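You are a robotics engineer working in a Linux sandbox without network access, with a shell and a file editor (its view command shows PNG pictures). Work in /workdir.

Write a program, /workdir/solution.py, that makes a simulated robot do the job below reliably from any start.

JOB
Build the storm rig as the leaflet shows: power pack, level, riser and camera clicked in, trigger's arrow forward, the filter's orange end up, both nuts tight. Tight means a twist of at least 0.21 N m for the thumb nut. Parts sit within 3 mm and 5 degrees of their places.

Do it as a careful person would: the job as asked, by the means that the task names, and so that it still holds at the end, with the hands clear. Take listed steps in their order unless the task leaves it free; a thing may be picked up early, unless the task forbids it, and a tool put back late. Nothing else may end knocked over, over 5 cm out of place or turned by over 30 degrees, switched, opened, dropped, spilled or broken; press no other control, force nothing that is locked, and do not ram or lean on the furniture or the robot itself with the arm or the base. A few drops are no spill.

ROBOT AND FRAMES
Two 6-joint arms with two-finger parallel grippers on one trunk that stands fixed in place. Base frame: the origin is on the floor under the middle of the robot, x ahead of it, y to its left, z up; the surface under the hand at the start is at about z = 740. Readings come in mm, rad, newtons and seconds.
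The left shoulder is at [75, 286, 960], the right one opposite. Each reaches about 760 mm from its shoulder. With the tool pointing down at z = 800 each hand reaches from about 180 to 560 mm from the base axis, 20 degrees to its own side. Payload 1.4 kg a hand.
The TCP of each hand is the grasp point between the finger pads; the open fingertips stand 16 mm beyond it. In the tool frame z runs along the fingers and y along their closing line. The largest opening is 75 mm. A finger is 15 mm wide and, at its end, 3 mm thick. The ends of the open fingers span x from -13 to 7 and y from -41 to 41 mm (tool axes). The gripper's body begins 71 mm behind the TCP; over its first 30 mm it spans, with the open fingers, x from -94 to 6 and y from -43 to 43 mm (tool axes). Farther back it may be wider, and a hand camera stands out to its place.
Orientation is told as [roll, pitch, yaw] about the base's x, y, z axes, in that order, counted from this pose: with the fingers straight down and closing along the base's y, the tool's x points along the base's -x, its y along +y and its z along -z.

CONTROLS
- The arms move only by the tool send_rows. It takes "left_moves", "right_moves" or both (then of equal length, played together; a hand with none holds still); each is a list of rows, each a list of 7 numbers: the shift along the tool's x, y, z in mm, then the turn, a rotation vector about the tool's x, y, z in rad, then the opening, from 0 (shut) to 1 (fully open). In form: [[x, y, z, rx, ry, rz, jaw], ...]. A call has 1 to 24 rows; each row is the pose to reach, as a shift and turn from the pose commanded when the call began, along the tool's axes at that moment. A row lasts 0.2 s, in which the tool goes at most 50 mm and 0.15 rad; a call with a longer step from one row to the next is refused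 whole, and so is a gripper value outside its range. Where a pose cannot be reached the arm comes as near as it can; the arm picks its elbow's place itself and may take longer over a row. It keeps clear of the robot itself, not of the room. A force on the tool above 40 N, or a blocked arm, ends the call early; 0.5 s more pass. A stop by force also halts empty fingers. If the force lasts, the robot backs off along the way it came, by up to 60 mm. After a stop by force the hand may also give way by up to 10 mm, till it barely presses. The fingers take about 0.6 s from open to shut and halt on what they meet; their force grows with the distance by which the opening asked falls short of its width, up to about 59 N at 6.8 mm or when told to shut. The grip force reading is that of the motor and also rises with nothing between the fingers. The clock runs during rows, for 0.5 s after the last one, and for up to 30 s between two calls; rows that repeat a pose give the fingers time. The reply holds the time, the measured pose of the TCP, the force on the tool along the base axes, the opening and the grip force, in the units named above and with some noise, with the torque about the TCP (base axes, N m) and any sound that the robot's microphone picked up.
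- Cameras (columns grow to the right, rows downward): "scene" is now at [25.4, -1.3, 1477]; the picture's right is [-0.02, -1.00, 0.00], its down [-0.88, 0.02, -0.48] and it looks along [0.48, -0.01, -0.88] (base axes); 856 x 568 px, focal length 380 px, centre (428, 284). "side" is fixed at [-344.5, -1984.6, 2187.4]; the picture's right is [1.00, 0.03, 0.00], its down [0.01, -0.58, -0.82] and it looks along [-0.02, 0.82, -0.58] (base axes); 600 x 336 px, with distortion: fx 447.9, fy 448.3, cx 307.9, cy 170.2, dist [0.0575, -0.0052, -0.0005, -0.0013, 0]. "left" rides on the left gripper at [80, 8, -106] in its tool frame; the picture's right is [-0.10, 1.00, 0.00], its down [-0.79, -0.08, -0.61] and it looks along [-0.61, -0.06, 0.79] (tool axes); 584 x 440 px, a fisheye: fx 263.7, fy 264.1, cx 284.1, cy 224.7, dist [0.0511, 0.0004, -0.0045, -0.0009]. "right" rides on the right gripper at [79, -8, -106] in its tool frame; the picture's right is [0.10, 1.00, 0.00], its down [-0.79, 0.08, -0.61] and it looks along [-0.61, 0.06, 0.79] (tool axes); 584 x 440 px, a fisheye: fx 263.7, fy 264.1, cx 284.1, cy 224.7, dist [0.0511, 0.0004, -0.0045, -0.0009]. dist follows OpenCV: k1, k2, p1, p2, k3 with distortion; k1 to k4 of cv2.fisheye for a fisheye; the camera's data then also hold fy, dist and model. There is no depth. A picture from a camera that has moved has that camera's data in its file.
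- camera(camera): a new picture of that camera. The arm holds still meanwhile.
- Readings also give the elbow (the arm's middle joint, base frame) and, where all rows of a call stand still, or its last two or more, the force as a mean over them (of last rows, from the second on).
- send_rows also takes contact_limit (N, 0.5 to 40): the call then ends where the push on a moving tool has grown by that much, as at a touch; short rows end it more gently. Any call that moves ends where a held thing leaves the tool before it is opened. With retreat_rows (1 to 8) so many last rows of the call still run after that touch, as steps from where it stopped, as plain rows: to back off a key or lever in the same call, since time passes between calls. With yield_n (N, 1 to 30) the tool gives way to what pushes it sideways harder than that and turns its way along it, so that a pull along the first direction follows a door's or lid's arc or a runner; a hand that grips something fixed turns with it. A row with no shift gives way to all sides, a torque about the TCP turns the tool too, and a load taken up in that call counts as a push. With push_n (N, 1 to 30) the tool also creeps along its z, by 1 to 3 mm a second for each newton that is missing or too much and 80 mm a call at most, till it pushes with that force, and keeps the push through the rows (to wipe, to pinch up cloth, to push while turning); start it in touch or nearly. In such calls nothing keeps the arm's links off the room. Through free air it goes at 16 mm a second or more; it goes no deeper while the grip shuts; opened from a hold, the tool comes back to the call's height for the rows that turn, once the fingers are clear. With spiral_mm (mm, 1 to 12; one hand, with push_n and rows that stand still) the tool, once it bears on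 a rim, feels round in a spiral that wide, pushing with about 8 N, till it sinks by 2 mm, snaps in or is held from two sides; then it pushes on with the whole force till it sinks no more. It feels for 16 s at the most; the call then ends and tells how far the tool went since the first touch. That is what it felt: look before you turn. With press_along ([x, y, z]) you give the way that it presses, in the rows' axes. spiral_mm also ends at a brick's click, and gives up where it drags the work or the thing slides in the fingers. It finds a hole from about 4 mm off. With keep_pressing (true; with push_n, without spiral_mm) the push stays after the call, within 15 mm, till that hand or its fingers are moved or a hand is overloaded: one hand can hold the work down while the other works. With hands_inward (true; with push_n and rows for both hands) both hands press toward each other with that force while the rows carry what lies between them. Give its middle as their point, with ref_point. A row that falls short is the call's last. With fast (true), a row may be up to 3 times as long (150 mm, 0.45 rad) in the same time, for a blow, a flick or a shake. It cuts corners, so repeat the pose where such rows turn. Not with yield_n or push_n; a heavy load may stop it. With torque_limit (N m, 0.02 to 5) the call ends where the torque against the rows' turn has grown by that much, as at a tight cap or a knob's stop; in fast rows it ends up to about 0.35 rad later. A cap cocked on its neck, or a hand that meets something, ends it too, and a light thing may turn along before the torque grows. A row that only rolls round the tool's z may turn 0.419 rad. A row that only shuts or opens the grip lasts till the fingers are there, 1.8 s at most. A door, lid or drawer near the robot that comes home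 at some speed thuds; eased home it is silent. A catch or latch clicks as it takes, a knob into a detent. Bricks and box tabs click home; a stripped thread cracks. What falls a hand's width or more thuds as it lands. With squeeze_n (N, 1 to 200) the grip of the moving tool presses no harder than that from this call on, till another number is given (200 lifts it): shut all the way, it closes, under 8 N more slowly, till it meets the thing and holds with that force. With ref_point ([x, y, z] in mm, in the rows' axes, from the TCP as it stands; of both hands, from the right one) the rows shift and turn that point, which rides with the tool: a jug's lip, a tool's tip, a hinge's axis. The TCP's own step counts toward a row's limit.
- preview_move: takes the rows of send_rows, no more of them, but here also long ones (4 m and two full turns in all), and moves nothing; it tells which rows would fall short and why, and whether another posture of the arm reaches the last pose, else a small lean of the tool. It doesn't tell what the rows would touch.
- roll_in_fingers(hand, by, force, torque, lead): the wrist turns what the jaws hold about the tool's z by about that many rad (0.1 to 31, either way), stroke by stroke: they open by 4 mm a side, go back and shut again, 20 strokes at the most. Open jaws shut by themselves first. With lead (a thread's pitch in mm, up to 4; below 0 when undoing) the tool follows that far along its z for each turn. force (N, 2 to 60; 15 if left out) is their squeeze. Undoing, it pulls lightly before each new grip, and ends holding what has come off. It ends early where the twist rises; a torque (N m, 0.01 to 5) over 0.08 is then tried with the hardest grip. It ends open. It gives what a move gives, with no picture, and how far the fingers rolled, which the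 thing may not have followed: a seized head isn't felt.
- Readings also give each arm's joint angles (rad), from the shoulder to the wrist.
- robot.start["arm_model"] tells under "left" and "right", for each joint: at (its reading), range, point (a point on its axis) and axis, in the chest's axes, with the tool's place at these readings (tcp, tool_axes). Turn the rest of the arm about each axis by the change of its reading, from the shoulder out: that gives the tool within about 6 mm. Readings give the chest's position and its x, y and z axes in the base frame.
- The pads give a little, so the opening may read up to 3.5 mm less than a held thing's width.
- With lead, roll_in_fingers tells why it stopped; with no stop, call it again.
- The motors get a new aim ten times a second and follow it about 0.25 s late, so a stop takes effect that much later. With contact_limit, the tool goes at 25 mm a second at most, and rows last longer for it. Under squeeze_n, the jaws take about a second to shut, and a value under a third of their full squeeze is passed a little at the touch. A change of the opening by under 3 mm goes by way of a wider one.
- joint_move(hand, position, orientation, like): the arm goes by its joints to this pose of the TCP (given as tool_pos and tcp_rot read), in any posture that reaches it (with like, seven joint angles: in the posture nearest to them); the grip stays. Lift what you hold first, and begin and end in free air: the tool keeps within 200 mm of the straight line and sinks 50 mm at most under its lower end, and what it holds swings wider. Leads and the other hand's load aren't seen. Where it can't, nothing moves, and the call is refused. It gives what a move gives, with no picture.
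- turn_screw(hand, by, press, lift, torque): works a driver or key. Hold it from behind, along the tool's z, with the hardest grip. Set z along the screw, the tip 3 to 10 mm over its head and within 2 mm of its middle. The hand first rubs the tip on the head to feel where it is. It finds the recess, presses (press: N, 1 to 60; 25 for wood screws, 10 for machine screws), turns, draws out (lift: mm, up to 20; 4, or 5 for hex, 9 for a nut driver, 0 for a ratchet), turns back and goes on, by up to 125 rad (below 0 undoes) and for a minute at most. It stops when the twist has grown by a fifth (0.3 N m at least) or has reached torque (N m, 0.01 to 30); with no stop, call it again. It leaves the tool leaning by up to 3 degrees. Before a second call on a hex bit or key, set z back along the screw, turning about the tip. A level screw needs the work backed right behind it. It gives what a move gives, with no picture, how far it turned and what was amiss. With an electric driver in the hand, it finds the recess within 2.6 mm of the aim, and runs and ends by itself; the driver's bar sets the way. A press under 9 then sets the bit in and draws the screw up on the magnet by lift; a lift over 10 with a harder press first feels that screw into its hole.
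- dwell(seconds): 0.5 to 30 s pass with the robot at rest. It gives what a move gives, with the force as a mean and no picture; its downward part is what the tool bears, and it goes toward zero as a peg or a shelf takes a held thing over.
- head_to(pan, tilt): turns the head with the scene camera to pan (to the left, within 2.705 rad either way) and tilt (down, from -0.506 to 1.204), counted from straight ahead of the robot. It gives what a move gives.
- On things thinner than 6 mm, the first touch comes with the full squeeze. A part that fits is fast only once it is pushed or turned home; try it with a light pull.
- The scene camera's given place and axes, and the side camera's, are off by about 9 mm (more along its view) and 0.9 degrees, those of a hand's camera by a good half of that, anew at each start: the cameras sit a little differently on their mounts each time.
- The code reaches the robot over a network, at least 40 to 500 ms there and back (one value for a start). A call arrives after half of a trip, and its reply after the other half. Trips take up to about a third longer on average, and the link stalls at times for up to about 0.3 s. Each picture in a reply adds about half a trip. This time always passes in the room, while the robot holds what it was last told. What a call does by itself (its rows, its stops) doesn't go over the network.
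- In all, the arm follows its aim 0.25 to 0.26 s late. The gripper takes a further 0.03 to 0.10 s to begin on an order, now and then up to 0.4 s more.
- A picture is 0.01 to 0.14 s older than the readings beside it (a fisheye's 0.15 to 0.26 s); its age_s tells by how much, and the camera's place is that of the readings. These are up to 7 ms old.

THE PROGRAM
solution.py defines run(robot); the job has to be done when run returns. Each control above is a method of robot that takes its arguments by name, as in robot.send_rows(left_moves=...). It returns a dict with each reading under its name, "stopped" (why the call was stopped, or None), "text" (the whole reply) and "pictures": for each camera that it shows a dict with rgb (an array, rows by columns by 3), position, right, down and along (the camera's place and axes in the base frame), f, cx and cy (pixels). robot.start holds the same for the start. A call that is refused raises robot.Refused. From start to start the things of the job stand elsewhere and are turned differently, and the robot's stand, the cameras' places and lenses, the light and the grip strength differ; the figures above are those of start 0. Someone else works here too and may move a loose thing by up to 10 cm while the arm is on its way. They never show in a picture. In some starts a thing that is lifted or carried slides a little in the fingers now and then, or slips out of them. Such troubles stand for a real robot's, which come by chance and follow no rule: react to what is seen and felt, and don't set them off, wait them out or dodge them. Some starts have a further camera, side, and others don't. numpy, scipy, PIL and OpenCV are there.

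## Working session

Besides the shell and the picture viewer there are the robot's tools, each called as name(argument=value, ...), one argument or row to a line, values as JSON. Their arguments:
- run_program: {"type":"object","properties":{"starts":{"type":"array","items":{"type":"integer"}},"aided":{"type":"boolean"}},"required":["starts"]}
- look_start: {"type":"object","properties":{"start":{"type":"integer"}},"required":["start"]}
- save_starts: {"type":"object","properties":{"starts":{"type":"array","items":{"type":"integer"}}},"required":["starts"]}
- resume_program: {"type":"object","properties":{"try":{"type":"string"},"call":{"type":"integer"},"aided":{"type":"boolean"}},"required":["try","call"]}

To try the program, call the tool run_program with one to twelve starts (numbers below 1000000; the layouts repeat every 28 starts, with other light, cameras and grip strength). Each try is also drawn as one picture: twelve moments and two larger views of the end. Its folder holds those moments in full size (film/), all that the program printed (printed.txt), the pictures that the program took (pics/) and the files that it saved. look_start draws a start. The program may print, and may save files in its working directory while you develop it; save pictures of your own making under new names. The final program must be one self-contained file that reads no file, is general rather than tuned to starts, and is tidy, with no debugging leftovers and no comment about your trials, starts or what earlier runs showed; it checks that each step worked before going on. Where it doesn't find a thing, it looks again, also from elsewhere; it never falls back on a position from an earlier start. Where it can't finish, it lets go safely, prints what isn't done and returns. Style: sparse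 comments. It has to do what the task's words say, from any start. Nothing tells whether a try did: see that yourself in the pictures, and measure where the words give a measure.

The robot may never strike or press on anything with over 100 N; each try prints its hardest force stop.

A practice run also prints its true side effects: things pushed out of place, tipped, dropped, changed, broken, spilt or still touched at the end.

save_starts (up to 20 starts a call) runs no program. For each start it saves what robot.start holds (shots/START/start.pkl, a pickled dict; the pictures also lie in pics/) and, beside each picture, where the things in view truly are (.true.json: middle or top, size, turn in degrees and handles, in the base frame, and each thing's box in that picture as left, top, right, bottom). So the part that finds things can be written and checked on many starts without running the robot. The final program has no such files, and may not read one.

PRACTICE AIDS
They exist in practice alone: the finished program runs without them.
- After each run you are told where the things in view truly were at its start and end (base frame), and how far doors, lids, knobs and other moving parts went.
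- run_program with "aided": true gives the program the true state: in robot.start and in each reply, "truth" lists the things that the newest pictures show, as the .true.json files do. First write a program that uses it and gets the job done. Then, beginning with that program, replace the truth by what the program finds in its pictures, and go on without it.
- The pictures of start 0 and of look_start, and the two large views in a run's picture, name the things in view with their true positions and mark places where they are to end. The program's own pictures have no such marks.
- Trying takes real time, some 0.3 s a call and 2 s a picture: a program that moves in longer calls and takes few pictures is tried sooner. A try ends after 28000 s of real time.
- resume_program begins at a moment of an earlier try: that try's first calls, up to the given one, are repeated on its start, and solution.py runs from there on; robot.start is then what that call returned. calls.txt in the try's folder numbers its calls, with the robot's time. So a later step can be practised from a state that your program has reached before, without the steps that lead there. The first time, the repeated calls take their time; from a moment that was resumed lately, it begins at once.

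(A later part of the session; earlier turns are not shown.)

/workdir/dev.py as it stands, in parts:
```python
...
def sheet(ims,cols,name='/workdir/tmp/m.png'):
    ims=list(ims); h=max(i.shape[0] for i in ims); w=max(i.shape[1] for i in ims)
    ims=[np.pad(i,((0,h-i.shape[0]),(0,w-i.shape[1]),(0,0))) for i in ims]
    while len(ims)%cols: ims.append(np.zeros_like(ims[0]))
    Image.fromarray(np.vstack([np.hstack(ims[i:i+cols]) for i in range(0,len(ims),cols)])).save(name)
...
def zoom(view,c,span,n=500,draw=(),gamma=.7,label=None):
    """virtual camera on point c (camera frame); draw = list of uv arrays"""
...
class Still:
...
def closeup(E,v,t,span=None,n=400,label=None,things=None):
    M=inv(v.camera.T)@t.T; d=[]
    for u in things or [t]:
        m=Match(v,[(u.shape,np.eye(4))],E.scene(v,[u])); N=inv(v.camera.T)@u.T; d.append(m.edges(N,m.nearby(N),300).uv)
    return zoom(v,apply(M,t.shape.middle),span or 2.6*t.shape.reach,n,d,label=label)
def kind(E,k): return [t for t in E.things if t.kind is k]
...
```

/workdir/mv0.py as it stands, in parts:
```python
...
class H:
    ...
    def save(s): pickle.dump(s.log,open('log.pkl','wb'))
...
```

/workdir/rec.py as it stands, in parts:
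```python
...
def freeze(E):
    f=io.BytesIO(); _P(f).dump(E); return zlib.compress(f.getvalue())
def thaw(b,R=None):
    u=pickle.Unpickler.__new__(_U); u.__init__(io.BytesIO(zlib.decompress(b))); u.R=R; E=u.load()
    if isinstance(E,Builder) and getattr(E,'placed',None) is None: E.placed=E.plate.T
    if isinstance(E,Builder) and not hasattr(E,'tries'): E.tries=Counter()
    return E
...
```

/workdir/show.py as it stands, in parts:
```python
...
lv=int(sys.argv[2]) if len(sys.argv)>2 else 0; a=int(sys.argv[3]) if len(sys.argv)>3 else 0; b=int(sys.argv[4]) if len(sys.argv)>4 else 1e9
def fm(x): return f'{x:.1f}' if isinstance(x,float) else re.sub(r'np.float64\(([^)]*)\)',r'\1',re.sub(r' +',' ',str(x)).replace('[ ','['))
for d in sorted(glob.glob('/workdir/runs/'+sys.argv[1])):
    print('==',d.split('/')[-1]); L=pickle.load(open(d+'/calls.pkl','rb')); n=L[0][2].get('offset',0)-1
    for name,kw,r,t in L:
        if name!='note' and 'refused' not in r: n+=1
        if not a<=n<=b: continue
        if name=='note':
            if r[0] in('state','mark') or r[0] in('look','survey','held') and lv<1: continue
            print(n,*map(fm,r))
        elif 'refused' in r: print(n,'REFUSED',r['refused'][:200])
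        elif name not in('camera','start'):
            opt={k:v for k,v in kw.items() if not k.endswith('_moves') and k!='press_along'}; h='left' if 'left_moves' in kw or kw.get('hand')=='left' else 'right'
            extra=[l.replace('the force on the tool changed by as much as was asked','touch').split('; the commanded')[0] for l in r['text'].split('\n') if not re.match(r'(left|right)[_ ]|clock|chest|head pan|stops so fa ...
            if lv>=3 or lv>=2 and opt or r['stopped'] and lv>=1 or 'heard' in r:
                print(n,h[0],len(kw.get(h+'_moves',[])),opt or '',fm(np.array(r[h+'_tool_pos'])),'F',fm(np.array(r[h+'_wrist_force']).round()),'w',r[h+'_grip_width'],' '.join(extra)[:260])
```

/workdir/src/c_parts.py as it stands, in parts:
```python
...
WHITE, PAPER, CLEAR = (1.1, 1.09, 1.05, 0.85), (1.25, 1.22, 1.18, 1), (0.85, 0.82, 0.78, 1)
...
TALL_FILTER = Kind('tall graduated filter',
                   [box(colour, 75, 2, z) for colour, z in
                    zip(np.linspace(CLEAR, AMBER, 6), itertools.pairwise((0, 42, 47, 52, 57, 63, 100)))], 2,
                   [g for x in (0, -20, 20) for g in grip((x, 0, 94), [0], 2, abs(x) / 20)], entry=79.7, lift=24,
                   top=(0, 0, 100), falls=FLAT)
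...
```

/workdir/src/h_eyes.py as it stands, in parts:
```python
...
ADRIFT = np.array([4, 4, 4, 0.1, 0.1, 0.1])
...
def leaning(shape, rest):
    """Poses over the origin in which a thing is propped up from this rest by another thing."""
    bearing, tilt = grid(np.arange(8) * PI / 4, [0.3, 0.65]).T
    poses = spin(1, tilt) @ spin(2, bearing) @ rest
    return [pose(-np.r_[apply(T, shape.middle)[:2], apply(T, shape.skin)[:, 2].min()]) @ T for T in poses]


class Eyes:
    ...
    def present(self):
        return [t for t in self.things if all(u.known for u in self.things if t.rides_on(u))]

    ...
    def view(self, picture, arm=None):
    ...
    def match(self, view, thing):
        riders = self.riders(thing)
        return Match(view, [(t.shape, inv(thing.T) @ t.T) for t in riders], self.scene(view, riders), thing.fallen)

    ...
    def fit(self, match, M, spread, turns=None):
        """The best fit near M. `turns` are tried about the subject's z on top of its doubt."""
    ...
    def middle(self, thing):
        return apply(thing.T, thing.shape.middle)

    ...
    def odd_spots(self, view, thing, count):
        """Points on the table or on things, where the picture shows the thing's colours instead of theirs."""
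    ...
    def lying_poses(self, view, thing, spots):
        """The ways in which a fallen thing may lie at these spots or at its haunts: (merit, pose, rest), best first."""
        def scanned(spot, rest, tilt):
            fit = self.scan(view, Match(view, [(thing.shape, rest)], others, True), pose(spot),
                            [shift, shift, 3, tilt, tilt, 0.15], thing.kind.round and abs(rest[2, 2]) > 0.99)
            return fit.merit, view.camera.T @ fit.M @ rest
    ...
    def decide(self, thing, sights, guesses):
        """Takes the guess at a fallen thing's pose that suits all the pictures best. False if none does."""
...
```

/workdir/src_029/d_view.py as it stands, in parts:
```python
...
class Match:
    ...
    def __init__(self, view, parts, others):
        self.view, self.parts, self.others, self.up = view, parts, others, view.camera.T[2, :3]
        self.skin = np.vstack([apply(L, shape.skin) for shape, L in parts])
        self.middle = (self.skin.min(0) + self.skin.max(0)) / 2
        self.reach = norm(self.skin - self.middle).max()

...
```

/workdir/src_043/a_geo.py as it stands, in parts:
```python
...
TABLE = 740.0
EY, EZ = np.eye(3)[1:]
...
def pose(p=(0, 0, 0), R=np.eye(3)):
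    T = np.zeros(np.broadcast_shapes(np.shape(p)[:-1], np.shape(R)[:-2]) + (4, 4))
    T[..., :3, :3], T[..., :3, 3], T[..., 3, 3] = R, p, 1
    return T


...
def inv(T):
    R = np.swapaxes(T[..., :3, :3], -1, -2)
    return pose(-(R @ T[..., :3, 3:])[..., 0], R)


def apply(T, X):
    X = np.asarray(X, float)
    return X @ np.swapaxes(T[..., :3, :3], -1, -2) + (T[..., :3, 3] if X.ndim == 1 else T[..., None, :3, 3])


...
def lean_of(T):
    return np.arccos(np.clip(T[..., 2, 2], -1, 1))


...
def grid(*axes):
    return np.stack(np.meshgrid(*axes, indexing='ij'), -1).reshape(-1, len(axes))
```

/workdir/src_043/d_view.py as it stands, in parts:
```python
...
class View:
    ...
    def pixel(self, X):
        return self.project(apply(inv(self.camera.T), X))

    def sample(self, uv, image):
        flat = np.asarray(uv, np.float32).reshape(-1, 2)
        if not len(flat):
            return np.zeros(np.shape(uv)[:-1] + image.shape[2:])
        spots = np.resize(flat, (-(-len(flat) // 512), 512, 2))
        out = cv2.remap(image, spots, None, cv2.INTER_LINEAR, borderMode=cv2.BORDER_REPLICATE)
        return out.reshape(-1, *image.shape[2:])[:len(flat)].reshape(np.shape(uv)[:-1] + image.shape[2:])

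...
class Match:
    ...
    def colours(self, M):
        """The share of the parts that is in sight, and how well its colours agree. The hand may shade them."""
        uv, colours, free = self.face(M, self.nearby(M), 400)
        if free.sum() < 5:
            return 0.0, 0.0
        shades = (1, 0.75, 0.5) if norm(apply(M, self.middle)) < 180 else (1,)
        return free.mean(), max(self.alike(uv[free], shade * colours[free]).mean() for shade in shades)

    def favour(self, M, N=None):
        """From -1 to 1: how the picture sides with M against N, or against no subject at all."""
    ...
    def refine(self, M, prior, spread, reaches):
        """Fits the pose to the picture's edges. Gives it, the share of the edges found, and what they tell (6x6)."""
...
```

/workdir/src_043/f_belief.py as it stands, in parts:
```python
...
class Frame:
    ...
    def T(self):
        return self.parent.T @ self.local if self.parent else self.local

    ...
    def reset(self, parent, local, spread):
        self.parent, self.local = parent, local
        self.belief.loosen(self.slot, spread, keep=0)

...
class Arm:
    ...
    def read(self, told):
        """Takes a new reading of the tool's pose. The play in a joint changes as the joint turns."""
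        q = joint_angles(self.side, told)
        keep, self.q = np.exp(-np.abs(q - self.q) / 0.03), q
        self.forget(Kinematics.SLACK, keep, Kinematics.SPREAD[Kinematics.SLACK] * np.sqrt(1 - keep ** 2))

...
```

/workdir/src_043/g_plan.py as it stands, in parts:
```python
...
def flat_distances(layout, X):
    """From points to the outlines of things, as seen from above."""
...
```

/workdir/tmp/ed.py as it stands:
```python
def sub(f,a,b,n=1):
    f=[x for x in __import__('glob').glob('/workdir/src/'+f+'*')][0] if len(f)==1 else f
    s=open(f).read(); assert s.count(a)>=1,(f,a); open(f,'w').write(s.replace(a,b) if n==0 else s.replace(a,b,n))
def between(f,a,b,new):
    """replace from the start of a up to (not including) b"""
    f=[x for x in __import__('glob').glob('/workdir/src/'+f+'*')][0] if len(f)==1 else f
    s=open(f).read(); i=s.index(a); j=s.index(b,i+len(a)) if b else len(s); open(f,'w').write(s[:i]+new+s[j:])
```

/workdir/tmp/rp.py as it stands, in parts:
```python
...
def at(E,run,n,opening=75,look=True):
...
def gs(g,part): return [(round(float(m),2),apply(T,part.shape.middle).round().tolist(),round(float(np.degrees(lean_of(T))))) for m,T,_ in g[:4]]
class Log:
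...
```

```bash
cd /workdir; cat > tmp/q7.py <<'EOF'
exec(open('tmp/rp.py').read())
R='043_start206'
E=thaw(open('tmp/s206.bin','rb').read(),Log())
p=kind(E,TALL_FILTER)[0]; p.fallen=True; ims=[]
print(p.shape.lo,p.shape.hi,p.shape.middle,p.shape.reach,len(p.kind.rests))
p.known=False
for n in (423,425,427,430,434,436):
    v=at(E,R,n)
    p.reset(None,pose((280,-280,750)),np.zeros(6))
    sp=E.odd_spots(v,p,3)
    print(n,v.camera.T[:3,3].round(),np.round(sp).tolist())
    ims.append(closeup(E,v,E.plate,n=10) if 0 else zoom(v,apply(inv(v.camera.T),np.array([282,-293,761.])),220,400,[v.pixel(np.array([[282,-293,761.]])+grid([-1,0,1],[-1,0,1],[0]))]))
sheet(ims,3)
EOF
time python tmp/q7.py 2>&1 | tail -12; grep -n "def filter_solids" -A14 src/c_parts.py; grep -n "TALL_FILTER\|DARK_FILTER" src/c_parts.py; grep -n "class Kind" -A40 src/c_parts.py
```

```text
[-37.5  -1.    0. ] [ 37.5  -1.  100. ] [ 0. -1. 50.] 63.5 1
423 [ 210. -346.  930.] [[270.0, -278.0, 749.0], [227.0, -222.0, 740.0], [211.0, -287.0, 740.0]]
425 [ 261. -493.  915.] [[273.0, -273.0, 749.0], [242.0, -342.0, 740.0], [263.0, -203.0, 798.0]]
427 [ 312. -449.  913.] [[276.0, -271.0, 749.0], [346.0, -261.0, 749.0], [265.0, -203.0, 798.0]]
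430 [ 254. -409.  952.] [[275.0, -275.0, 749.0], [242.0, -334.0, 740.0], [261.0, -172.0, 749.0]]
434 [ 199. -351. 1012.] [[273.0, -277.0, 749.0], [238.0, -333.0, 740.0], [327.0, -253.0, 781.0]]
436 [ 232. -389.  967.] [[272.0, -276.0, 749.0], [245.0, -333.0, 740.0], [325.0, -269.0, 781.0]]
131:DARK_FILTER = Kind('square dark filter', [box(BLACK, 75, 2, (0, 75))], 2,
134:TALL_FILTER = Kind('tall graduated filter',
139:FILTERS = DARK_FILTER, TALL_FILTER
164:         (HOLDER, 5, (0, -58.2, 3)), (DARK_FILTER, 7, (0, 1.9, 3.3)), (TALL_FILTER, 7, (0, -7.1, 3.3)),
44:class Kind:
45-    """A sort of thing. Its grips are given but for its symmetry.
46-
47-    turns: how many turns about z leave it the same (0: round); entry: where it begins to enter its seat;
48-    lift: how high it comes free; drop: how far over its seat the fingers have to leave it;
49-    top: where fingertips can press it home; clicks: whether it has to click in;
50-    falls: how it can lie after a fall, in degrees as for Shape.lying.
51-    """
52-
53-    def __init__(self, name, solids, turns=1, grips=(), entry=0.0, lift=10.0, drop=0.0, mass=0.05, top=None,
54-                 clicks=False, falls=()):
55-        self.name, self.shape, self.mass, self.top, self.clicks = name, Shape(solids), mass, top, clicks
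56-        self.rests = [self.shape.lying(*np.radians(fall)) for fall in falls]
57-        self.grips = [replace(g, cost=g.cost + 2 * (not shows_foot(g))) for g in grips]
58-        self.lift, self.drop = lift, drop
59-        self.entry = entry * EZ if np.isscalar(entry) else np.array(entry, float)
60-        self.round, self.period = not turns, 2 * PI / (turns or 24)
61-        self.twins = spin(2, np.arange(turns or 24) * self.period)
62-
63-
64-def plate_solids():
65-    solids = [box(YELLOW, 250, 170, (4, 9)), rod(SHINY_BLACK, 26, (88, -64), (9, 16), bore=18.7)]
66-    for s in (-1, 1):
67-        solids += frame(SHINY_BLACK, (97 * s, -20), (17, 17), (23.6, 23.6), (9, 41))
68-        solids.append(rod(BRASSY, 8, (92 * s, 52), (9, 34.5), fillet=1.3))
69-    return (solids + frame(SHINY_BLACK, (0, 58), (73, 41), (77.4, 44.8), (9, 21.8))
70-            + frame(SHINY_BLACK, (0, -8), (37.4, 47.4), (44.8, 54.8), (9, 22.7)))
71-
72-
73-def camera_solids():
74-    return [box(BLACK, 123, (10, 51.5), (8.8, 62.4), 2), box(SILVER, 123, (10, 51.5), (62.4, 78), 1.5),
75-            rod(BLACK, 58.8, (0, 42), (-50, 8), 1), rod(SILVER, 58.8, (0, 42), (8, 10), 1),
76-            box(BLACK, 70, (-52, -50), (8, 78)), box(BLACK, (-61.1, -37.9), (-5.7, 14), (11.7, 62.8), 5),
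77-            rod(BLACK, 20, (39.9, 31.8), (78, 83.5)), rod(BLACK, 18, (-32, 33.7), (78, 83.5)),
78-            rod(RED, 8.8, (-51, 21.7), (78, 81)), box(SILVER, 38, (11, 50.5), (78, 90), top=(30, (18.8, 51.5))),
79-            box(SILVER, (6, 12), (22.8, 46.6), (90, 96.8)), box(SILVER, (-12, -6), (22.8, 46.6), (90, 96.8)),
80-            box(SCREEN, (-42.3, 35.2), (50.5, 51.8), (13.9, 58.3)), box(BLACK, 21.8, (48.5, 52), (70.1, 85.7)),
81-            box(BLACK, 36.5, (-9.7, 44), (0, 8))]
82-
83-
84-def holder_solids():
real	0m18.350s
user	0m18.255s
sys	0m0.093s
```

View /workdir/tmp/m.png

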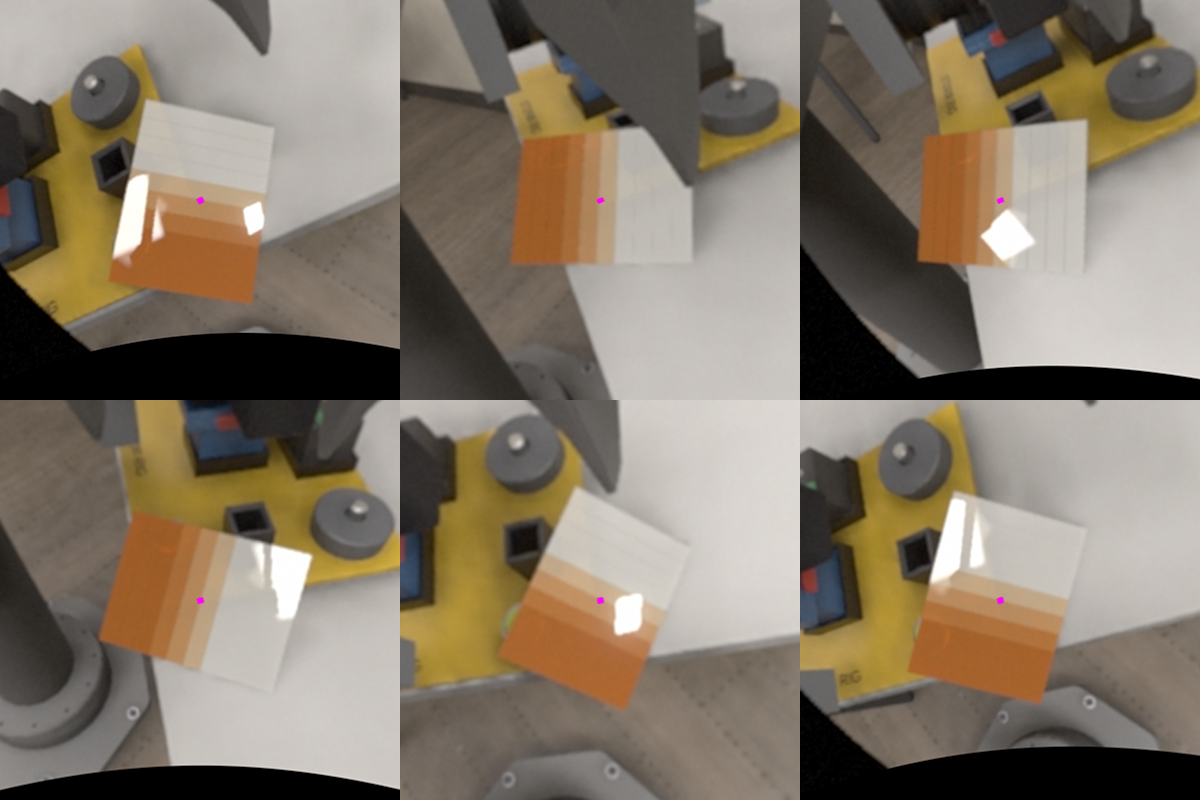

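```bash
cd /workdir; cat > tmp/e1.py <<'EOF'
exec(open('tmp/ed.py').read())
between('h',"        if found and view.camera is not self.head:\n","        for T in thing.haunts:\n            match = self.match(view, thing)\n",
'''        if found and view.camera is not self.head and max(item[0] for item in found) < 0.7:
            spot, props = np.r_[spots[0][:2], TABLE], {t: (t.T, 0) for t in self.present() if t is not thing}
            rest = max(found[:len(thing.kind.rests)], key=lambda item: item[0])[2]
            if flat_distances(props, spot) < thing.shape.reach:
                found += [(*scanned(spot, lean, 0.12), None) for lean in leaning(thing.shape, rest)]
''')
EOF
python tmp/e1.py; cat tmp/ed.py; sed -n 394,415p src/h_eyes.py
cat > tmp/q6.py <<'EOF'
exec(open('tmp/rp.py').read())
import sys
R='043_start206'
E=thaw(open('tmp/s206.bin','rb').read(),Log())
p=kind(E,TALL_FILTER)[0]; p.fallen=True; ims=[]
def test(ns,start):
    sights=[];G=[]; p.known=False
    p.reset(None,pose(start),np.zeros(6))
    for n in ns:
        t0=time.time(); v=at(E,R,n); sp=E.odd_spots(v,p,4) if not G else [E.middle(p)-p.shape.reach/3*EZ]
        g=E.lying_poses(v,p,sp); print(n,np.round(sp).tolist(),gs(g,p),round(time.time()-t0)); 
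        if not G: p.reset(None,g[0][1],3*ADRIFT)
        G+=g[:3]
        sights.append((E.match(v,p),inv(v.camera.T)))
    E.decide(p,sights,G); print(p.known,E.middle(p),np.degrees(lean_of(p.T)),p.T[2,:3]); ims.append(closeup(E,v,p)); return v
if sys.argv[1]=='a':
    test((423,425,427),(280,-280,750))
    del E.picture; E.robot=Still(None); open('tmp/s206b.bin','wb').write(freeze(E)); E.robot=Log()
else: test((430,434,436),(280,-280,750))
sheet(ims,1,f'tmp/m{sys.argv[1]}.png')
EOF
(time python tmp/q6.py a > tmp/a.txt 2>&1 &  python tmp/q6.py b > tmp/b.txt 2>&1; wait); cat tmp/a.txt tmp/b.txt | sed 's/np.float64//g'
```

```text
def sub(f,a,b,n=1):
    f=[x for x in __import__('glob').glob('/workdir/src/'+f+'*')][0] if len(f)==1 else f
    s=open(f).read(); assert s.count(a)>=1,(f,a); open(f,'w').write(s.replace(a,b) if n==0 else s.replace(a,b,n))
def between(f,a,b,new):
    """replace from the start of a up to (not including) b"""
    f=[x for x in __import__('glob').glob('/workdir/src/'+f+'*')][0] if len(f)==1 else f
    s=open(f).read(); i=s.index(a); j=s.index(b,i+len(a)) if b else len(s); open(f,'w').write(s[:i]+new+s[j:])
    def lying_poses(self, view, thing, spots):
        """The ways in which a fallen thing may lie at these spots or at its haunts: (merit, pose, rest), best first."""
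        def scanned(spot, rest, tilt):
            fit = self.scan(view, Match(view, [(thing.shape, rest)], others, True), pose(spot),
                            [shift, shift, 3, tilt, tilt, 0.15], thing.kind.round and abs(rest[2, 2]) > 0.99)
            return fit.merit, view.camera.T @ fit.M @ rest
        others, shift = self.scene(view, [thing]), 3 + thing.shape.reach / 6
        found = [(*scanned(spot, rest, 0.04), rest) for spot, rest in itertools.product(spots, thing.kind.rests)]
        if found and view.camera is not self.head and max(item[0] for item in found) < 0.7:
            spot, props = np.r_[spots[0][:2], TABLE], {t: (t.T, 0) for t in self.present() if t is not thing}
            rest = max(found[:len(thing.kind.rests)], key=lambda item: item[0])[2]
            if flat_distances(props, spot) < thing.shape.reach:
                found += [(*scanned(spot, lean, 0.12), None) for lean in leaning(thing.shape, rest)]
        for T in thing.haunts:
            match = self.match(view, thing)
            fit = self.weighed(match, self.fit(match, inv(view.camera.T) @ T, np.diag(ADRIFT ** 2)))
            found.append((fit.merit, view.camera.T @ fit.M, None))
        found = [(merit, T, rest) for merit, T, rest in found
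                 if not (self.ruled_out(thing, T, merit) or self.overlaps(thing, T))]
        return sorted(found, key=lambda item: -item[0])

    def agree(self, sights, T, root):
423 [[270.0, -278.0, 749.0], [227.0, -222.0, 740.0], [211.0, -287.0, 740.0], [249.0, -336.0, 740.0]] [(0.27, [275.0, -292.0, 773.0], 130), (0.25, [279.0, -291.0, 764.0], 127), (0.24, [252.0, -280.0, 779.0], 120), (0.23, [282.0, -292.0, 764.0], 92)] 14
425 [[275.0, -292.0, 751.0]] [(0.4, [308.0, -301.0, 777.0], 46), (0.35, [283.0, -291.0, 764.0], 90), (0.34, [303.0, -277.0, 754.0], 67), (0.33, [282.0, -292.0, 765.0], 90)] 9
427 [[275.0, -292.0, 751.0]] [(0.26, [280.0, -293.0, 766.0], 90), (0.23, [300.0, -285.0, 761.0], 63), (0.23, [285.0, -288.0, 756.0], 106), (0.21, [279.0, -303.0, 781.0], 83)] 26
decide tall graduated filter [((0.08), 130), ((0.04), 127), ((0.03), 120), ((-0.19), 47), ((0.23), 90), ((-0.01), 66), ((0.23), 90), ((0.03), 63), ((0.1), 106)]
False [ 274.71 -292.18  772.62] 130.1430555774853 [-0.05 -0.76 -0.64]
430 [[275.0, -275.0, 749.0], [242.0, -334.0, 740.0], [261.0, -172.0, 749.0], [350.0, -260.0, 749.0]] [(0.26, [285.0, -291.0, 753.0], 101), (0.25, [298.0, -286.0, 735.0], 106), (0.25, [279.0, -297.0, 775.0], 94), (0.24, [282.0, -294.0, 764.0], 91)] 11
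434 [[285.0, -291.0, 732.0]] [(0.27, [311.0, -273.0, 761.0], 98), (0.26, [282.0, -290.0, 761.0], 112), (0.26, [282.0, -294.0, 765.0], 88), (0.26, [279.0, -293.0, 770.0], 125)] 10
436 [[285.0, -291.0, 732.0]] [(0.4, [282.0, -293.0, 765.0], 90), (0.4, [282.0, -293.0, 764.0], 92), (0.4, [282.0, -293.0, 764.0], 91), (0.39, [282.0, -294.0, 765.0], 89)] 11
decide tall graduated filter [((0.08), 109), ((-0.41), 106), ((0.19), 94), ((0.09), 98), ((0.11), 112), ((0.25), 91), ((0.25), 91), ((0.25), 92), ((0.25), 91)]
False [ 285.2  -290.7   752.98] 101.1647366047494 [ 0.16 -0.97 -0.19]
real	0m55.528s
user	0m55.236s
sys	0m0.123s
```

```bash
cd /workdir; sed -n 131,141p src/c_parts.py; grep -n "CLEAR\|AMBER" src/*.py | head; grep -n "class Match" -A175 src/d_view.py
```

```text
DARK_FILTER = Kind('square dark filter', [box(BLACK, 75, 2, (0, 75))], 2,
                   [g for x in (0, -20, 20) for g in grip((x, 0, 71), [0], 2, abs(x) / 20)], entry=79.7, lift=24,
                   drop=22, falls=FLAT)
TALL_FILTER = Kind('tall graduated filter',
                   [box(colour, 75, 2, z) for colour, z in
                    zip(np.linspace(CLEAR, AMBER, 6), itertools.pairwise((0, 42, 47, 52, 57, 63, 100)))], 2,
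                   [g for x in (0, -20, 20) for g in grip((x, 0, 94), [0], 2, abs(x) / 20)], entry=79.7, lift=24,
                   top=(0, 0, 100), falls=FLAT)
FILTERS = DARK_FILTER, TALL_FILTER
POST = Kind('roof post', POST_SOLIDS, 4,
            [g for z in (172, 140, 110) for g in grip((0, 0, z), [0], 16, (172 - z) / 200)]
src/c_parts.py:7:WHITE, PAPER, CLEAR = (1.1, 1.09, 1.05, 0.85), (1.25, 1.22, 1.18, 1), (0.85, 0.82, 0.78, 1)
src/c_parts.py:8:YELLOW, ORANGE, AMBER = (1.13, 0.91, 0.3, 0.65), (1.25, 0.66, 0.34, 0.56), (0.66, 0.3, 0.14, 1)
src/c_parts.py:136:                    zip(np.linspace(CLEAR, AMBER, 6), itertools.pairwise((0, 42, 47, 52, 57, 63, 100)))], 2,
src/h_eyes.py:7:        FILTER_STAND: (AMBER, [85, 95], 40), CAMERA: (BLACK, [35], 100), POST_STAND: (STEEL, [40, 70, 100, 130], 14),
116:class Match:
117-    """Compares parts, a list of (shape, pose in the subject's frame), with a picture.
118-
119-    M stands for the subject's pose in the camera's frame; `others` may hide it.
120-    A `stray` subject may lie anywhere: its whole outline has to show, and bright metal may mirror anything.
121-    """
122-
123-    def __init__(self, view, parts, others, stray=False):
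124-        self.view, self.parts, self.others, self.stray, self.up = view, parts, others, stray, view.camera.T[2, :3]
125-        self.skin = np.vstack([apply(L, shape.skin) for shape, L in parts])
126-        self.middle = (self.skin.min(0) + self.skin.max(0)) / 2
127-        self.reach = norm(self.skin - self.middle).max()
128-
129-    def glossy(self, colours):
130-        return self.stray & (colours.min(-1) > 0.65)
131-
132-    def alike(self, uv, colours):
133-        off = self.view.sample(uv, self.view.tones) - tone(colours)
134-        off[..., 0] -= self.glossy(colours) * np.clip(off[..., 0], 0, 1.5)
135-        return likeness(off, 0)
136-
137-    def size(self, M):
138-        return self.view.f[0] * self.reach / max(norm(apply(M, self.middle)), self.reach)
139-
140-    def nearby(self, M, extra=0.0):
141-        def cone(X, reach):
142-            return unit(X), np.arcsin(reach / norm(X)) if reach < norm(X) else PI
143-        axis, width = cone(apply(M, self.middle), self.reach)
144-        cones = [cone(apply(N, shape.middle), shape.reach) for shape, N in self.others]
145-        return [other for other, (a, w) in zip(self.others, cones) if np.arccos(min(a @ axis, 1)) < width + w + extra]
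146-
147-    def edges(self, M, others, most):
148-        """The edge points that the picture should show, with the colours to either side."""
149-        view, own = self.view, [(shape, M @ L) for shape, L in self.parts]
150-        rows = []
151-        for (shape, L), (_, N) in zip(self.parts, own):
152-            P, T, fillet, keep = shape.outline(inv(N)[:3, 3])
153-            rows.append(np.c_[apply(L, P), T @ L[:3, :3].T, fillet][keep])
154-        rows = np.vstack(rows)
155-        P, fillet, X = rows[:, :3], rows[:, 6], apply(M, rows[:, :3])
156-        uv = view.project(X)
157-        along = view.project(X + rows[:, 3:6] @ M[:3, :3].T) - uv
158-        index = thinned(np.flatnonzero(view.shows(uv) & (X[:, 2] > 5) & (norm(along) > 0.12)), 3 * most)
159-        scene = own + others
160-        depth = first_hits(scene, unit(X[index]), 0.3)[0]
161-        index = thinned(index[depth > norm(X[index]) - 0.5 - 1.5 * fillet[index]], most)
162-        uv, normal = uv[index], unit(along[index]) @ [[0, 1], [-1, 0]]
163-        aside = normal * (1.2 + 0.45 * fillet[index] * view.f[0] / norm(X[index]))[:, None]
164-        sides = first_hits(scene, view.rays(np.vstack([uv - aside, uv + aside])), up=self.up)
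165-        (t0, t1), (o0, o1), (c0, c1), (n0, n1) = (np.split(x, 2) for x in sides)
166-        strong = norm(c1 - c0) > 0.2
167-        crease = ((n0 * n1).sum(1) < 0.8) | (o0 != o1) | (np.abs(np.minimum(t0, 1e4) - np.minimum(t1, 1e4)) > 8)
168-        in0, in1 = ((o >= 0) & (o < len(own)) for o in (o0, o1))
169-        real, outward = (strong | crease) & (in0 | in1), normal * (1.0 * in0 - in1)[:, None]
170-        trust = np.where((in0 != in1) & self.glossy(np.where(in0[:, None], c0, c1)), PALE, np.where(strong, 1, FAINT))
171-        return Edges(view, *(values[real] for values in (P[index], uv, normal, outward, c1 - c0, trust)))
172-
173-    def face(self, M, others, most):
174-        """Pixels that the parts should cover, their colours, and which of them nothing else hides."""
175-        view, own = self.view, [(shape, M @ L) for shape, L in self.parts]
176-        uv = np.clip(view.project(apply(M, self.skin)), -100, view.size + 100)
177-        lo, hi = uv.min(0) - 1, uv.max(0) + 1
178-        step = max(1.0, np.sqrt(np.prod(hi - lo) / (3 * most)))
179-        uv = grid(*(np.arange(a + step / 2, b, step) for a, b in zip(lo, hi)))
180-        depth, owner, colour, _ = first_hits(own, view.rays(uv), up=self.up)
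181-        index = thinned(np.flatnonzero(owner >= 0), most)
182-        free = view.shows(uv[index]) & (first_hits(others, view.rays(uv[index]))[0] > depth[index])
183-        return uv[index], colour[index], free
184-
185-    def colours(self, M):
186-        """The share of the parts that is in sight, and how well its colours agree. The hand may shade them."""
187-        uv, colours, free = self.face(M, self.nearby(M), 400)
188-        if free.sum() < 5:
189-            return 0.0, 0.0
190-        shades = (1, 0.75, 0.5) if norm(apply(M, self.middle)) < 180 else (1,)
191-        return free.mean(), max(self.alike(uv[free], shade * colours[free]).mean() for shade in shades)
192-
193-    def favour(self, M, N=None):
194-        """From -1 to 1: how the picture sides with M against N, or against no subject at all."""
195-        others = self.nearby(M)
196-        uv = np.vstack([uv[free] for uv, _, free in (self.face(P, others, 1500) for P in (M, N) if P is not None)])
197-        scenes = [[(shape, P @ L) for shape, L in self.parts if P is not None] + others for P in (M, N)]
198-        due = [tone(first_hits(scene, self.view.rays(uv), up=self.up)[2]) for scene in scenes]
199-        shown, apart = self.view.sample(uv, self.view.tones), norm(due[0] - due[1])
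200-        votes = (norm(shown - due[1]) - norm(shown - due[0])) / np.maximum(apart, 1)
201-        return votes[apart > 1.5].sum() / ((apart > 1.5).sum() + 15)
202-
203-    def pixel_rates(self, M):
204-        moved = self.view.project(apply(M @ twist(np.vstack([np.zeros(6), 1e-4 * np.eye(6)])), self.middle))
205-        return moved[0], (moved[1:] - moved[0]).T / 1e-4
206-
207-    def search(self, M, spread, turns):
208-        """Shifts and turns the parts' look across the picture. Gives (score, pose) for each turn."""
209-        view, size = self.view, self.size(M)
210-        centre, J = self.pixel_rates(M)
211-        C = J @ spread @ J.T + np.eye(2)
212-        span = np.minimum(3 * np.sqrt(np.diag(C)), 110)
213-        step = max(np.clip(size / 22, 1, 3.5), np.sqrt(span.prod() / 350))
214-        shifts = grid(*(np.arange(-(s // step), s // step + 1) * step for s in span))
215-        far = ((shifts @ np.linalg.inv(C)) * shifts).sum(1)
216-        shifts, far = shifts[far < 9.5][:, None], far[far < 9.5]
217-        soft = cv2.GaussianBlur(view.rgb, (0, 0), 0.5 * step)
218-        hiders = self.hiders(M, centre, span + 1.3 * size)
219-        found = []
220-        for turn in turns:
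221-            N = M @ pose(self.middle) @ spin(2, turn) @ pose(-self.middle)
222-            edges, (uv, colours, _) = self.edges(N, [], 110), self.face(N, [], 90)
223-            if len(edges.uv) < 6 or len(uv) < 4:
224-                continue
225-            at, across = edges.uv + shifts, (0.7 + 0.8 * step) * edges.normal
226-            response = np.minimum(edges.response(view.sample(at + across, soft) - view.sample(at - across, soft)), 1)
227-            alike = self.alike(uv + shifts, colours)
228-            score = 1 - 0.012 * far
229-            for value, where, weight in ((response, at, edges.trust), (alike, uv + shifts, np.ones(len(uv)))):
230-                score = score * ((value + (0.4 - value) * view.sample(where, hiders)) @ weight) / weight.sum()
231-            found.append((score.max(), self.steer(N, spread, centre + shifts[score.argmax(), 0])))
232-        return found
233-
234-    def hiders(self, M, centre, span):
235-        """1 at the pixels about `centre` where something lies before the parts."""
236-        view = self.view
237-        mask = np.ones(view.blocked.shape, np.float32)
238-        lo, hi = np.maximum(centre - span, 1).astype(int), np.minimum(centre + span, view.size - 1).astype(int)
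239-        if (hi > lo + 1).all():
240-            counts = np.minimum(hi - lo, 70)
241-            uv = grid(*(np.linspace(a, b, n) for a, b, n in zip(lo, hi - 1, counts)))
242-            depth = first_hits(self.nearby(M, span.max() / view.f[0]), view.rays(uv))[0]
243-            hidden = (depth < norm(apply(M, self.middle)) + 0.3 * self.reach) | ~view.shows(uv, 1)
244-            mask[lo[1]:hi[1], lo[0]:hi[0]] = cv2.resize(np.float32(hidden.reshape(counts).T), tuple(hi - lo))
245-        return mask
246-
247-    def steer(self, M, spread, target):
248-        for _ in range(3):
249-            centre, J = self.pixel_rates(M)
250-            M = M @ twist(spread @ J.T @ np.linalg.solve(J @ spread @ J.T + 0.1 * np.eye(2), target - centre))
251-        return M
252-
253-    def refine(self, M, prior, spread, reaches):
254-        """Fits the pose to the picture's edges. Gives it, the share of the edges found, and what they tell (6x6)."""
255-        stiff, others = np.linalg.inv(spread), self.nearby(M, 0.05)
256-        for reach in reaches:
257-            edges = self.edges(M, others, 450)
258-            if len(edges.uv) < 10:
259-                return M, 0.0, np.zeros((6, 6))
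260-            offset, quality = edges.offsets(reach)
261-            length = edges.trust.sum() * min(1.0, 6 * self.size(M) / len(offset))
262-            weight = quality * edges.trust * min(length, 60) / edges.trust.sum() / 0.45 ** 2
263-            for width in np.linspace(reach, max(0.3 * reach, 0.6), 4):
264-                J, moved = edges.rates(M)
265-                miss = offset - moved
266-                w = weight / (1 + (miss / width) ** 2) ** 2
267-                info = J.T @ (J * w[:, None])
268-                M = M @ twist(np.linalg.solve(info + stiff, J.T @ (w * miss) + stiff @ untwist(inv(M) @ prior)))
269-        found, pale, weight = (quality > 0.3) & (np.abs(miss) < 1.2), edges.trust == PALE, edges.trust ** 2
270-        share = np.average(found, weights=weight)
271-        lopsided = self.stray * norm(((found - share) * weight) @ edges.outward) / weight.sum()
272-        if pale.mean() > 0.3:
273-            share = min(share, found[pale].mean() + 0.1)
274-        return M, share * (1 - 1.5 * lopsided), info
275-
276-
277-class Edges:
278-    def __init__(self, view, P, uv, normal, outward, change, trust):
279-        self.view, self.P, self.uv, self.normal = view, P, uv, normal
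280-        self.outward, self.change, self.trust = outward, change, trust
281-
282-    def response(self, step):
283-        """How well the colour steps (..., edge, 3) match the expected ones; 1 is well."""
284-        signed = np.einsum('...ij,ij->...i', step, unit(self.change) / (0.1 + 0.3 * norm(self.change))[:, None])
285-        return np.where(self.trust == 1, np.maximum(signed, 0), norm(step) / 0.25)
286-
287-    def offsets(self, reach):
288-        """Distance along each normal to the best matching step in the picture, and its quality."""
289-        s = np.arange(-reach - 1.5, reach + 1.6, 0.5)
290-        across, side = self.uv + s[:, None, None] * self.normal, self.normal @ [[0, 1], [-1, 0]]
291-        profile = sum(self.view.sample(across + k * side, self.view.rgb) for k in (-1, 0, 1)) / 3
```

```bash
cd /workdir; grep -n "def first_hits" -A32 src/*.py | grep -n -i "shade\|up\|colour"; grep -n "def tone" -A12 src/*.py;  grep -n "def likeness" -A5 src/*.py
cat > tmp/q7.py <<'EOF'
exec(open('tmp/rp.py').read())
R='043_start206'
E=thaw(open('tmp/s206.bin','rb').read(),Log())
p=kind(E,TALL_FILTER)[0]; p.fallen=True; ims=[]
p.known=False
v=at(E,R,436); p.reset(None,pose((280,-280,750)),np.zeros(6))
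g=E.lying_poses(v,p,[np.array([285,-291,740.])]); T=g[0][1]; print(T.round(2)); np.save('tmp/T206.npy',T)
for n in (423,425,427,430,434,436):
    v=at(E,R,n); m=E.match(v,p); f=E.fit(m,inv(v.camera.T)@T,np.diag(ADRIFT**2)); N,share,_=m.refine(f.M,f.M,np.diag(ADRIFT**2),(2,))
    W=v.camera.T@f.M
    cols=[v.sample(v.pixel(apply(W,grid(np.linspace(-25,25,9),[0],np.linspace(*z,5)))),v.rgb) for z in ((5,35),(68,95))]
    print(n,round(f.merit,2),round(share,2),np.round(m.colours(f.M),2),round(m.favour(f.M),2),[np.median(c,0).round(2) for c in cols],W[2,:3].round(2))
    p.reset(None,W,np.zeros(6)); ims.append(closeup(E,v,p))
sheet(ims,3)
EOF
time python tmp/q7.py 2>&1 | tail -12
```

```text
1:src/d_view.py:100:def first_hits(scene, dirs, shrink=0.0, up=EZ):
4:src/d_view.py-103-    colour, normal = np.tile([0.92, 0.92, 0.92, 1], (len(dirs), 1)), np.zeros((len(dirs), 3))
8:src/d_view.py-107-        best[m], owner[m], colour[m], normal[m] = t[m], i, shape.colours[which[m]], n[m] @ M[:3, :3].T
9:src/d_view.py-108-    shade = colour[:, 3] + (1 - colour[:, 3]) * np.maximum(normal @ up, 0)
10:src/d_view.py-109-    return best, owner, colour[:, :3] * shade[:, None], normal
25:src/d_view.py-124-        self.view, self.parts, self.others, self.stray, self.up = view, parts, others, stray, view.camera.T[2, :3]
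30:src/d_view.py-129-    def glossy(self, colours):
31:src/d_view.py-130-        return self.stray & (colours.min(-1) > 0.65)
33:src/d_view.py-132-    def alike(self, uv, colours):
src/d_view.py:11:def tone(rgb):
src/d_view.py-12-    """Colours in units of how much a surface's look may vary."""
src/d_view.py-13-    t = np.log(np.maximum(rgb, 0) + 0.2) @ np.float32([[0.9, 5, 0], [0.9, -5, -5], [0.9, 0, 5]])
src/d_view.py-14-    t[..., 1:] /= np.sqrt(1 + norm(t[..., 1:]) / 1.5)[..., None]
src/d_view.py-15-    return t.astype(np.float32)
src/d_view.py-16-
src/d_view.py-17-
src/d_view.py-18-def likeness(a, b):
src/d_view.py-19-    return np.exp(-0.5 * ((a - b) ** 2).sum(-1))
src/d_view.py-20-
src/d_view.py-21-
src/d_view.py-22-class View:
src/d_view.py-23-    """One picture, with its colours scaled so that the table is a neutral 1."""
src/d_view.py:18:def likeness(a, b):
src/d_view.py-19-    return np.exp(-0.5 * ((a - b) ** 2).sum(-1))
src/d_view.py-20-
src/d_view.py-21-
src/d_view.py-22-class View:
src/d_view.py-23-    """One picture, with its colours scaled so that the table is a neutral 1."""
[[   0.44    0.26   -0.86  325.49]
 [   0.74    0.44    0.51 -317.8 ]
 [   0.51   -0.86    0.    764.08]
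 [   0.      0.      0.      1.  ]]
423 0.24 0.27 [1.  0.8] 0.47 [array([1.04, 1.03, 1.02], dtype=float32), array([0.82, 0.4 , 0.14], dtype=float32)] [ 0.55 -0.84  0.02]
425 0.36 0.37 [0.92 0.91] 0.67 [array([0.98, 0.97, 0.94], dtype=float32), array([0.75, 0.37, 0.12], dtype=float32)] [ 0.54 -0.84  0.  ]
427 0.26 0.27 [1.   0.91] 0.71 [array([0.99, 0.98, 0.95], dtype=float32), array([0.75, 0.36, 0.12], dtype=float32)] [ 0.51 -0.86  0.01]
430 0.25 0.25 [1.   0.91] 0.67 [array([0.99, 0.99, 0.98], dtype=float32), array([0.75, 0.36, 0.12], dtype=float32)] [ 0.53 -0.85 -0.01]
434 0.22 0.23 [1.   0.88] 0.59 [array([0.96, 0.96, 0.95], dtype=float32), array([0.74, 0.37, 0.14], dtype=float32)] [ 0.55 -0.84  0.03]
436 0.4 0.42 [1.   0.88] 0.62 [array([1.02, 1.03, 1.01], dtype=float32), array([0.81, 0.4 , 0.13], dtype=float32)] [ 0.54 -0.84 -0.02]
real	0m28.862s
user	0m28.775s
sys	0m0.080s
```

View /workdir/tmp/m.png

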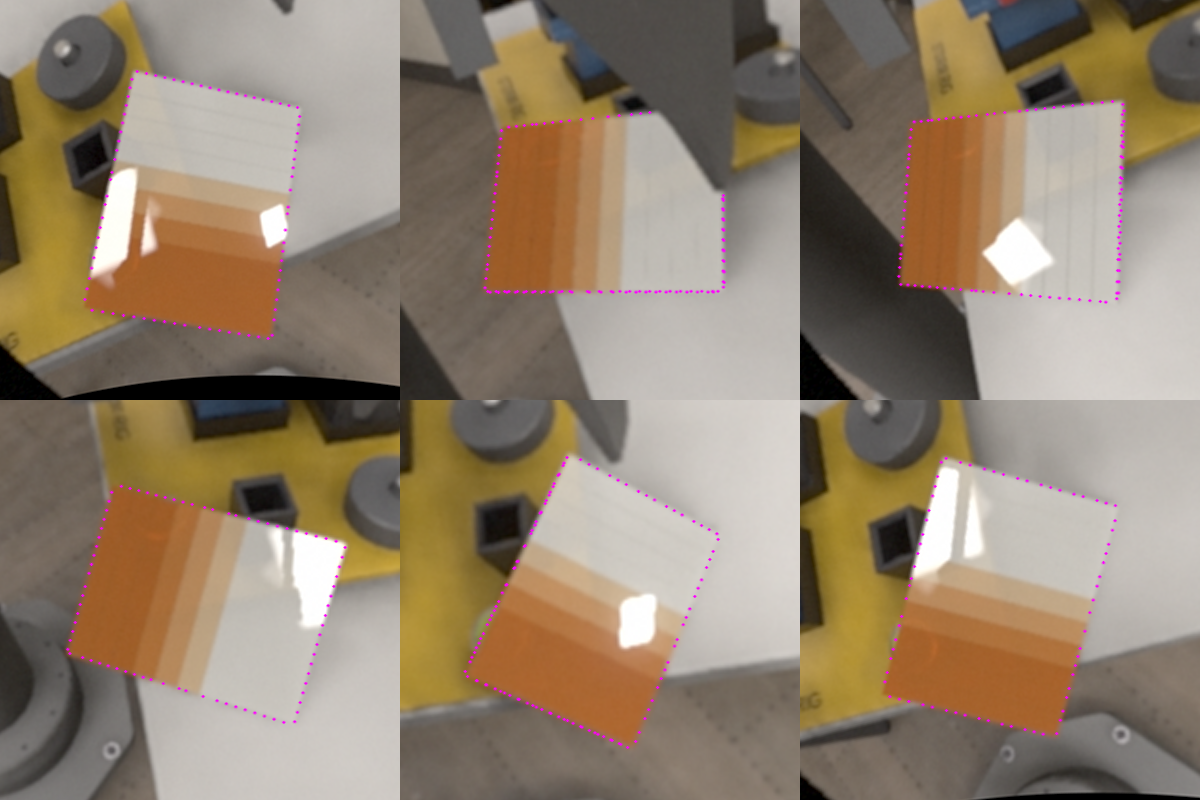

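```bash
cd /workdir; cat > tmp/e1.py <<'EOF'
exec(open('tmp/ed.py').read())
sub('d',"""    A `stray` subject may lie anywhere: its whole outline has to show, and bright metal may mirror anything.
""","""    A `stray` subject may lie anywhere: its whole outline has to show, and bright metal may mirror anything.
    That does not hold for clear glass, which hardly shows against the table.
""")
sub('d',"""        self.view, self.parts, self.others, self.stray, self.up = view, parts, others, stray, view.camera.T[2, :3]
""","""        self.view, self.parts, self.others, self.up = view, parts, others, view.camera.T[2, :3]
        self.stray = stray and not any(CLEAR in map(tuple, shape.colours) for shape, _ in parts)
""")
EOF
python tmp/e1.py
(time python tmp/q6.py a > tmp/a.txt 2>&1 &  python tmp/q6.py b > tmp/b.txt 2>&1; wait); cat tmp/a.txt tmp/b.txt | sed 's/np.float64//g'
```

```text
423 [[270.0, -278.0, 749.0], [227.0, -222.0, 740.0], [211.0, -287.0, 740.0], [249.0, -336.0, 740.0]] [(0.43, [247.0, -296.0, 751.0], 92), (0.43, [253.0, -286.0, 757.0], 96), (0.4, [246.0, -295.0, 761.0], 84), (0.37, [298.0, -265.0, 773.0], 110)] 17
425 [[247.0, -296.0, 730.0]] [(0.49, [238.0, -271.0, 769.0], 95), (0.49, [239.0, -267.0, 765.0], 91), (0.4, [238.0, -284.0, 754.0], 99), (0.39, [283.0, -292.0, 764.0], 90)] 11
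427 [[247.0, -296.0, 730.0]] [(0.43, [281.0, -294.0, 767.0], 90), (0.43, [281.0, -294.0, 767.0], 90), (0.43, [281.0, -294.0, 767.0], 90), (0.43, [281.0, -294.0, 768.0], 90)] 29
decide tall graduated filter [((0.1), 91), ((0.11), 96), ((0.12), 83), ((0.02), 105), ((0.31), 92), ((0.07), 100), ((0.3), 90), ((0.3), 90), ((0.3), 90)]
False [ 246.85 -296.18  751.31] 92.01475617690537 [ 0.21 -0.98 -0.04]
430 [[275.0, -275.0, 749.0], [242.0, -334.0, 740.0], [261.0, -172.0, 749.0], [350.0, -260.0, 749.0]] [(0.61, [260.0, -375.0, 741.0], 90), (0.34, [287.0, -299.0, 755.0], 84), (0.32, [279.0, -297.0, 774.0], 93), (0.32, [261.0, -273.0, 755.0], 76)] 12
434 [[260.0, -375.0, 720.0]] [(0.21, [217.0, -380.0, 722.0], 90)] 1
436 [[260.0, -375.0, 720.0]] [(0.35, [215.0, -381.0, 722.0], 90)] 1
decide tall graduated filter [((-0.01), 78), ((0.11), 90), ((-0.04), 84), ((0.36), 95), ((-0.03), 90), ((0.26), 90), ((-0.03), 90), ((0.27), 90)]
False [ 260.   -375.21  741.28] 89.90071526624068 [-0. -1.  0.]
real	1m1.447s
user	1m1.124s
sys	0m0.148s
```

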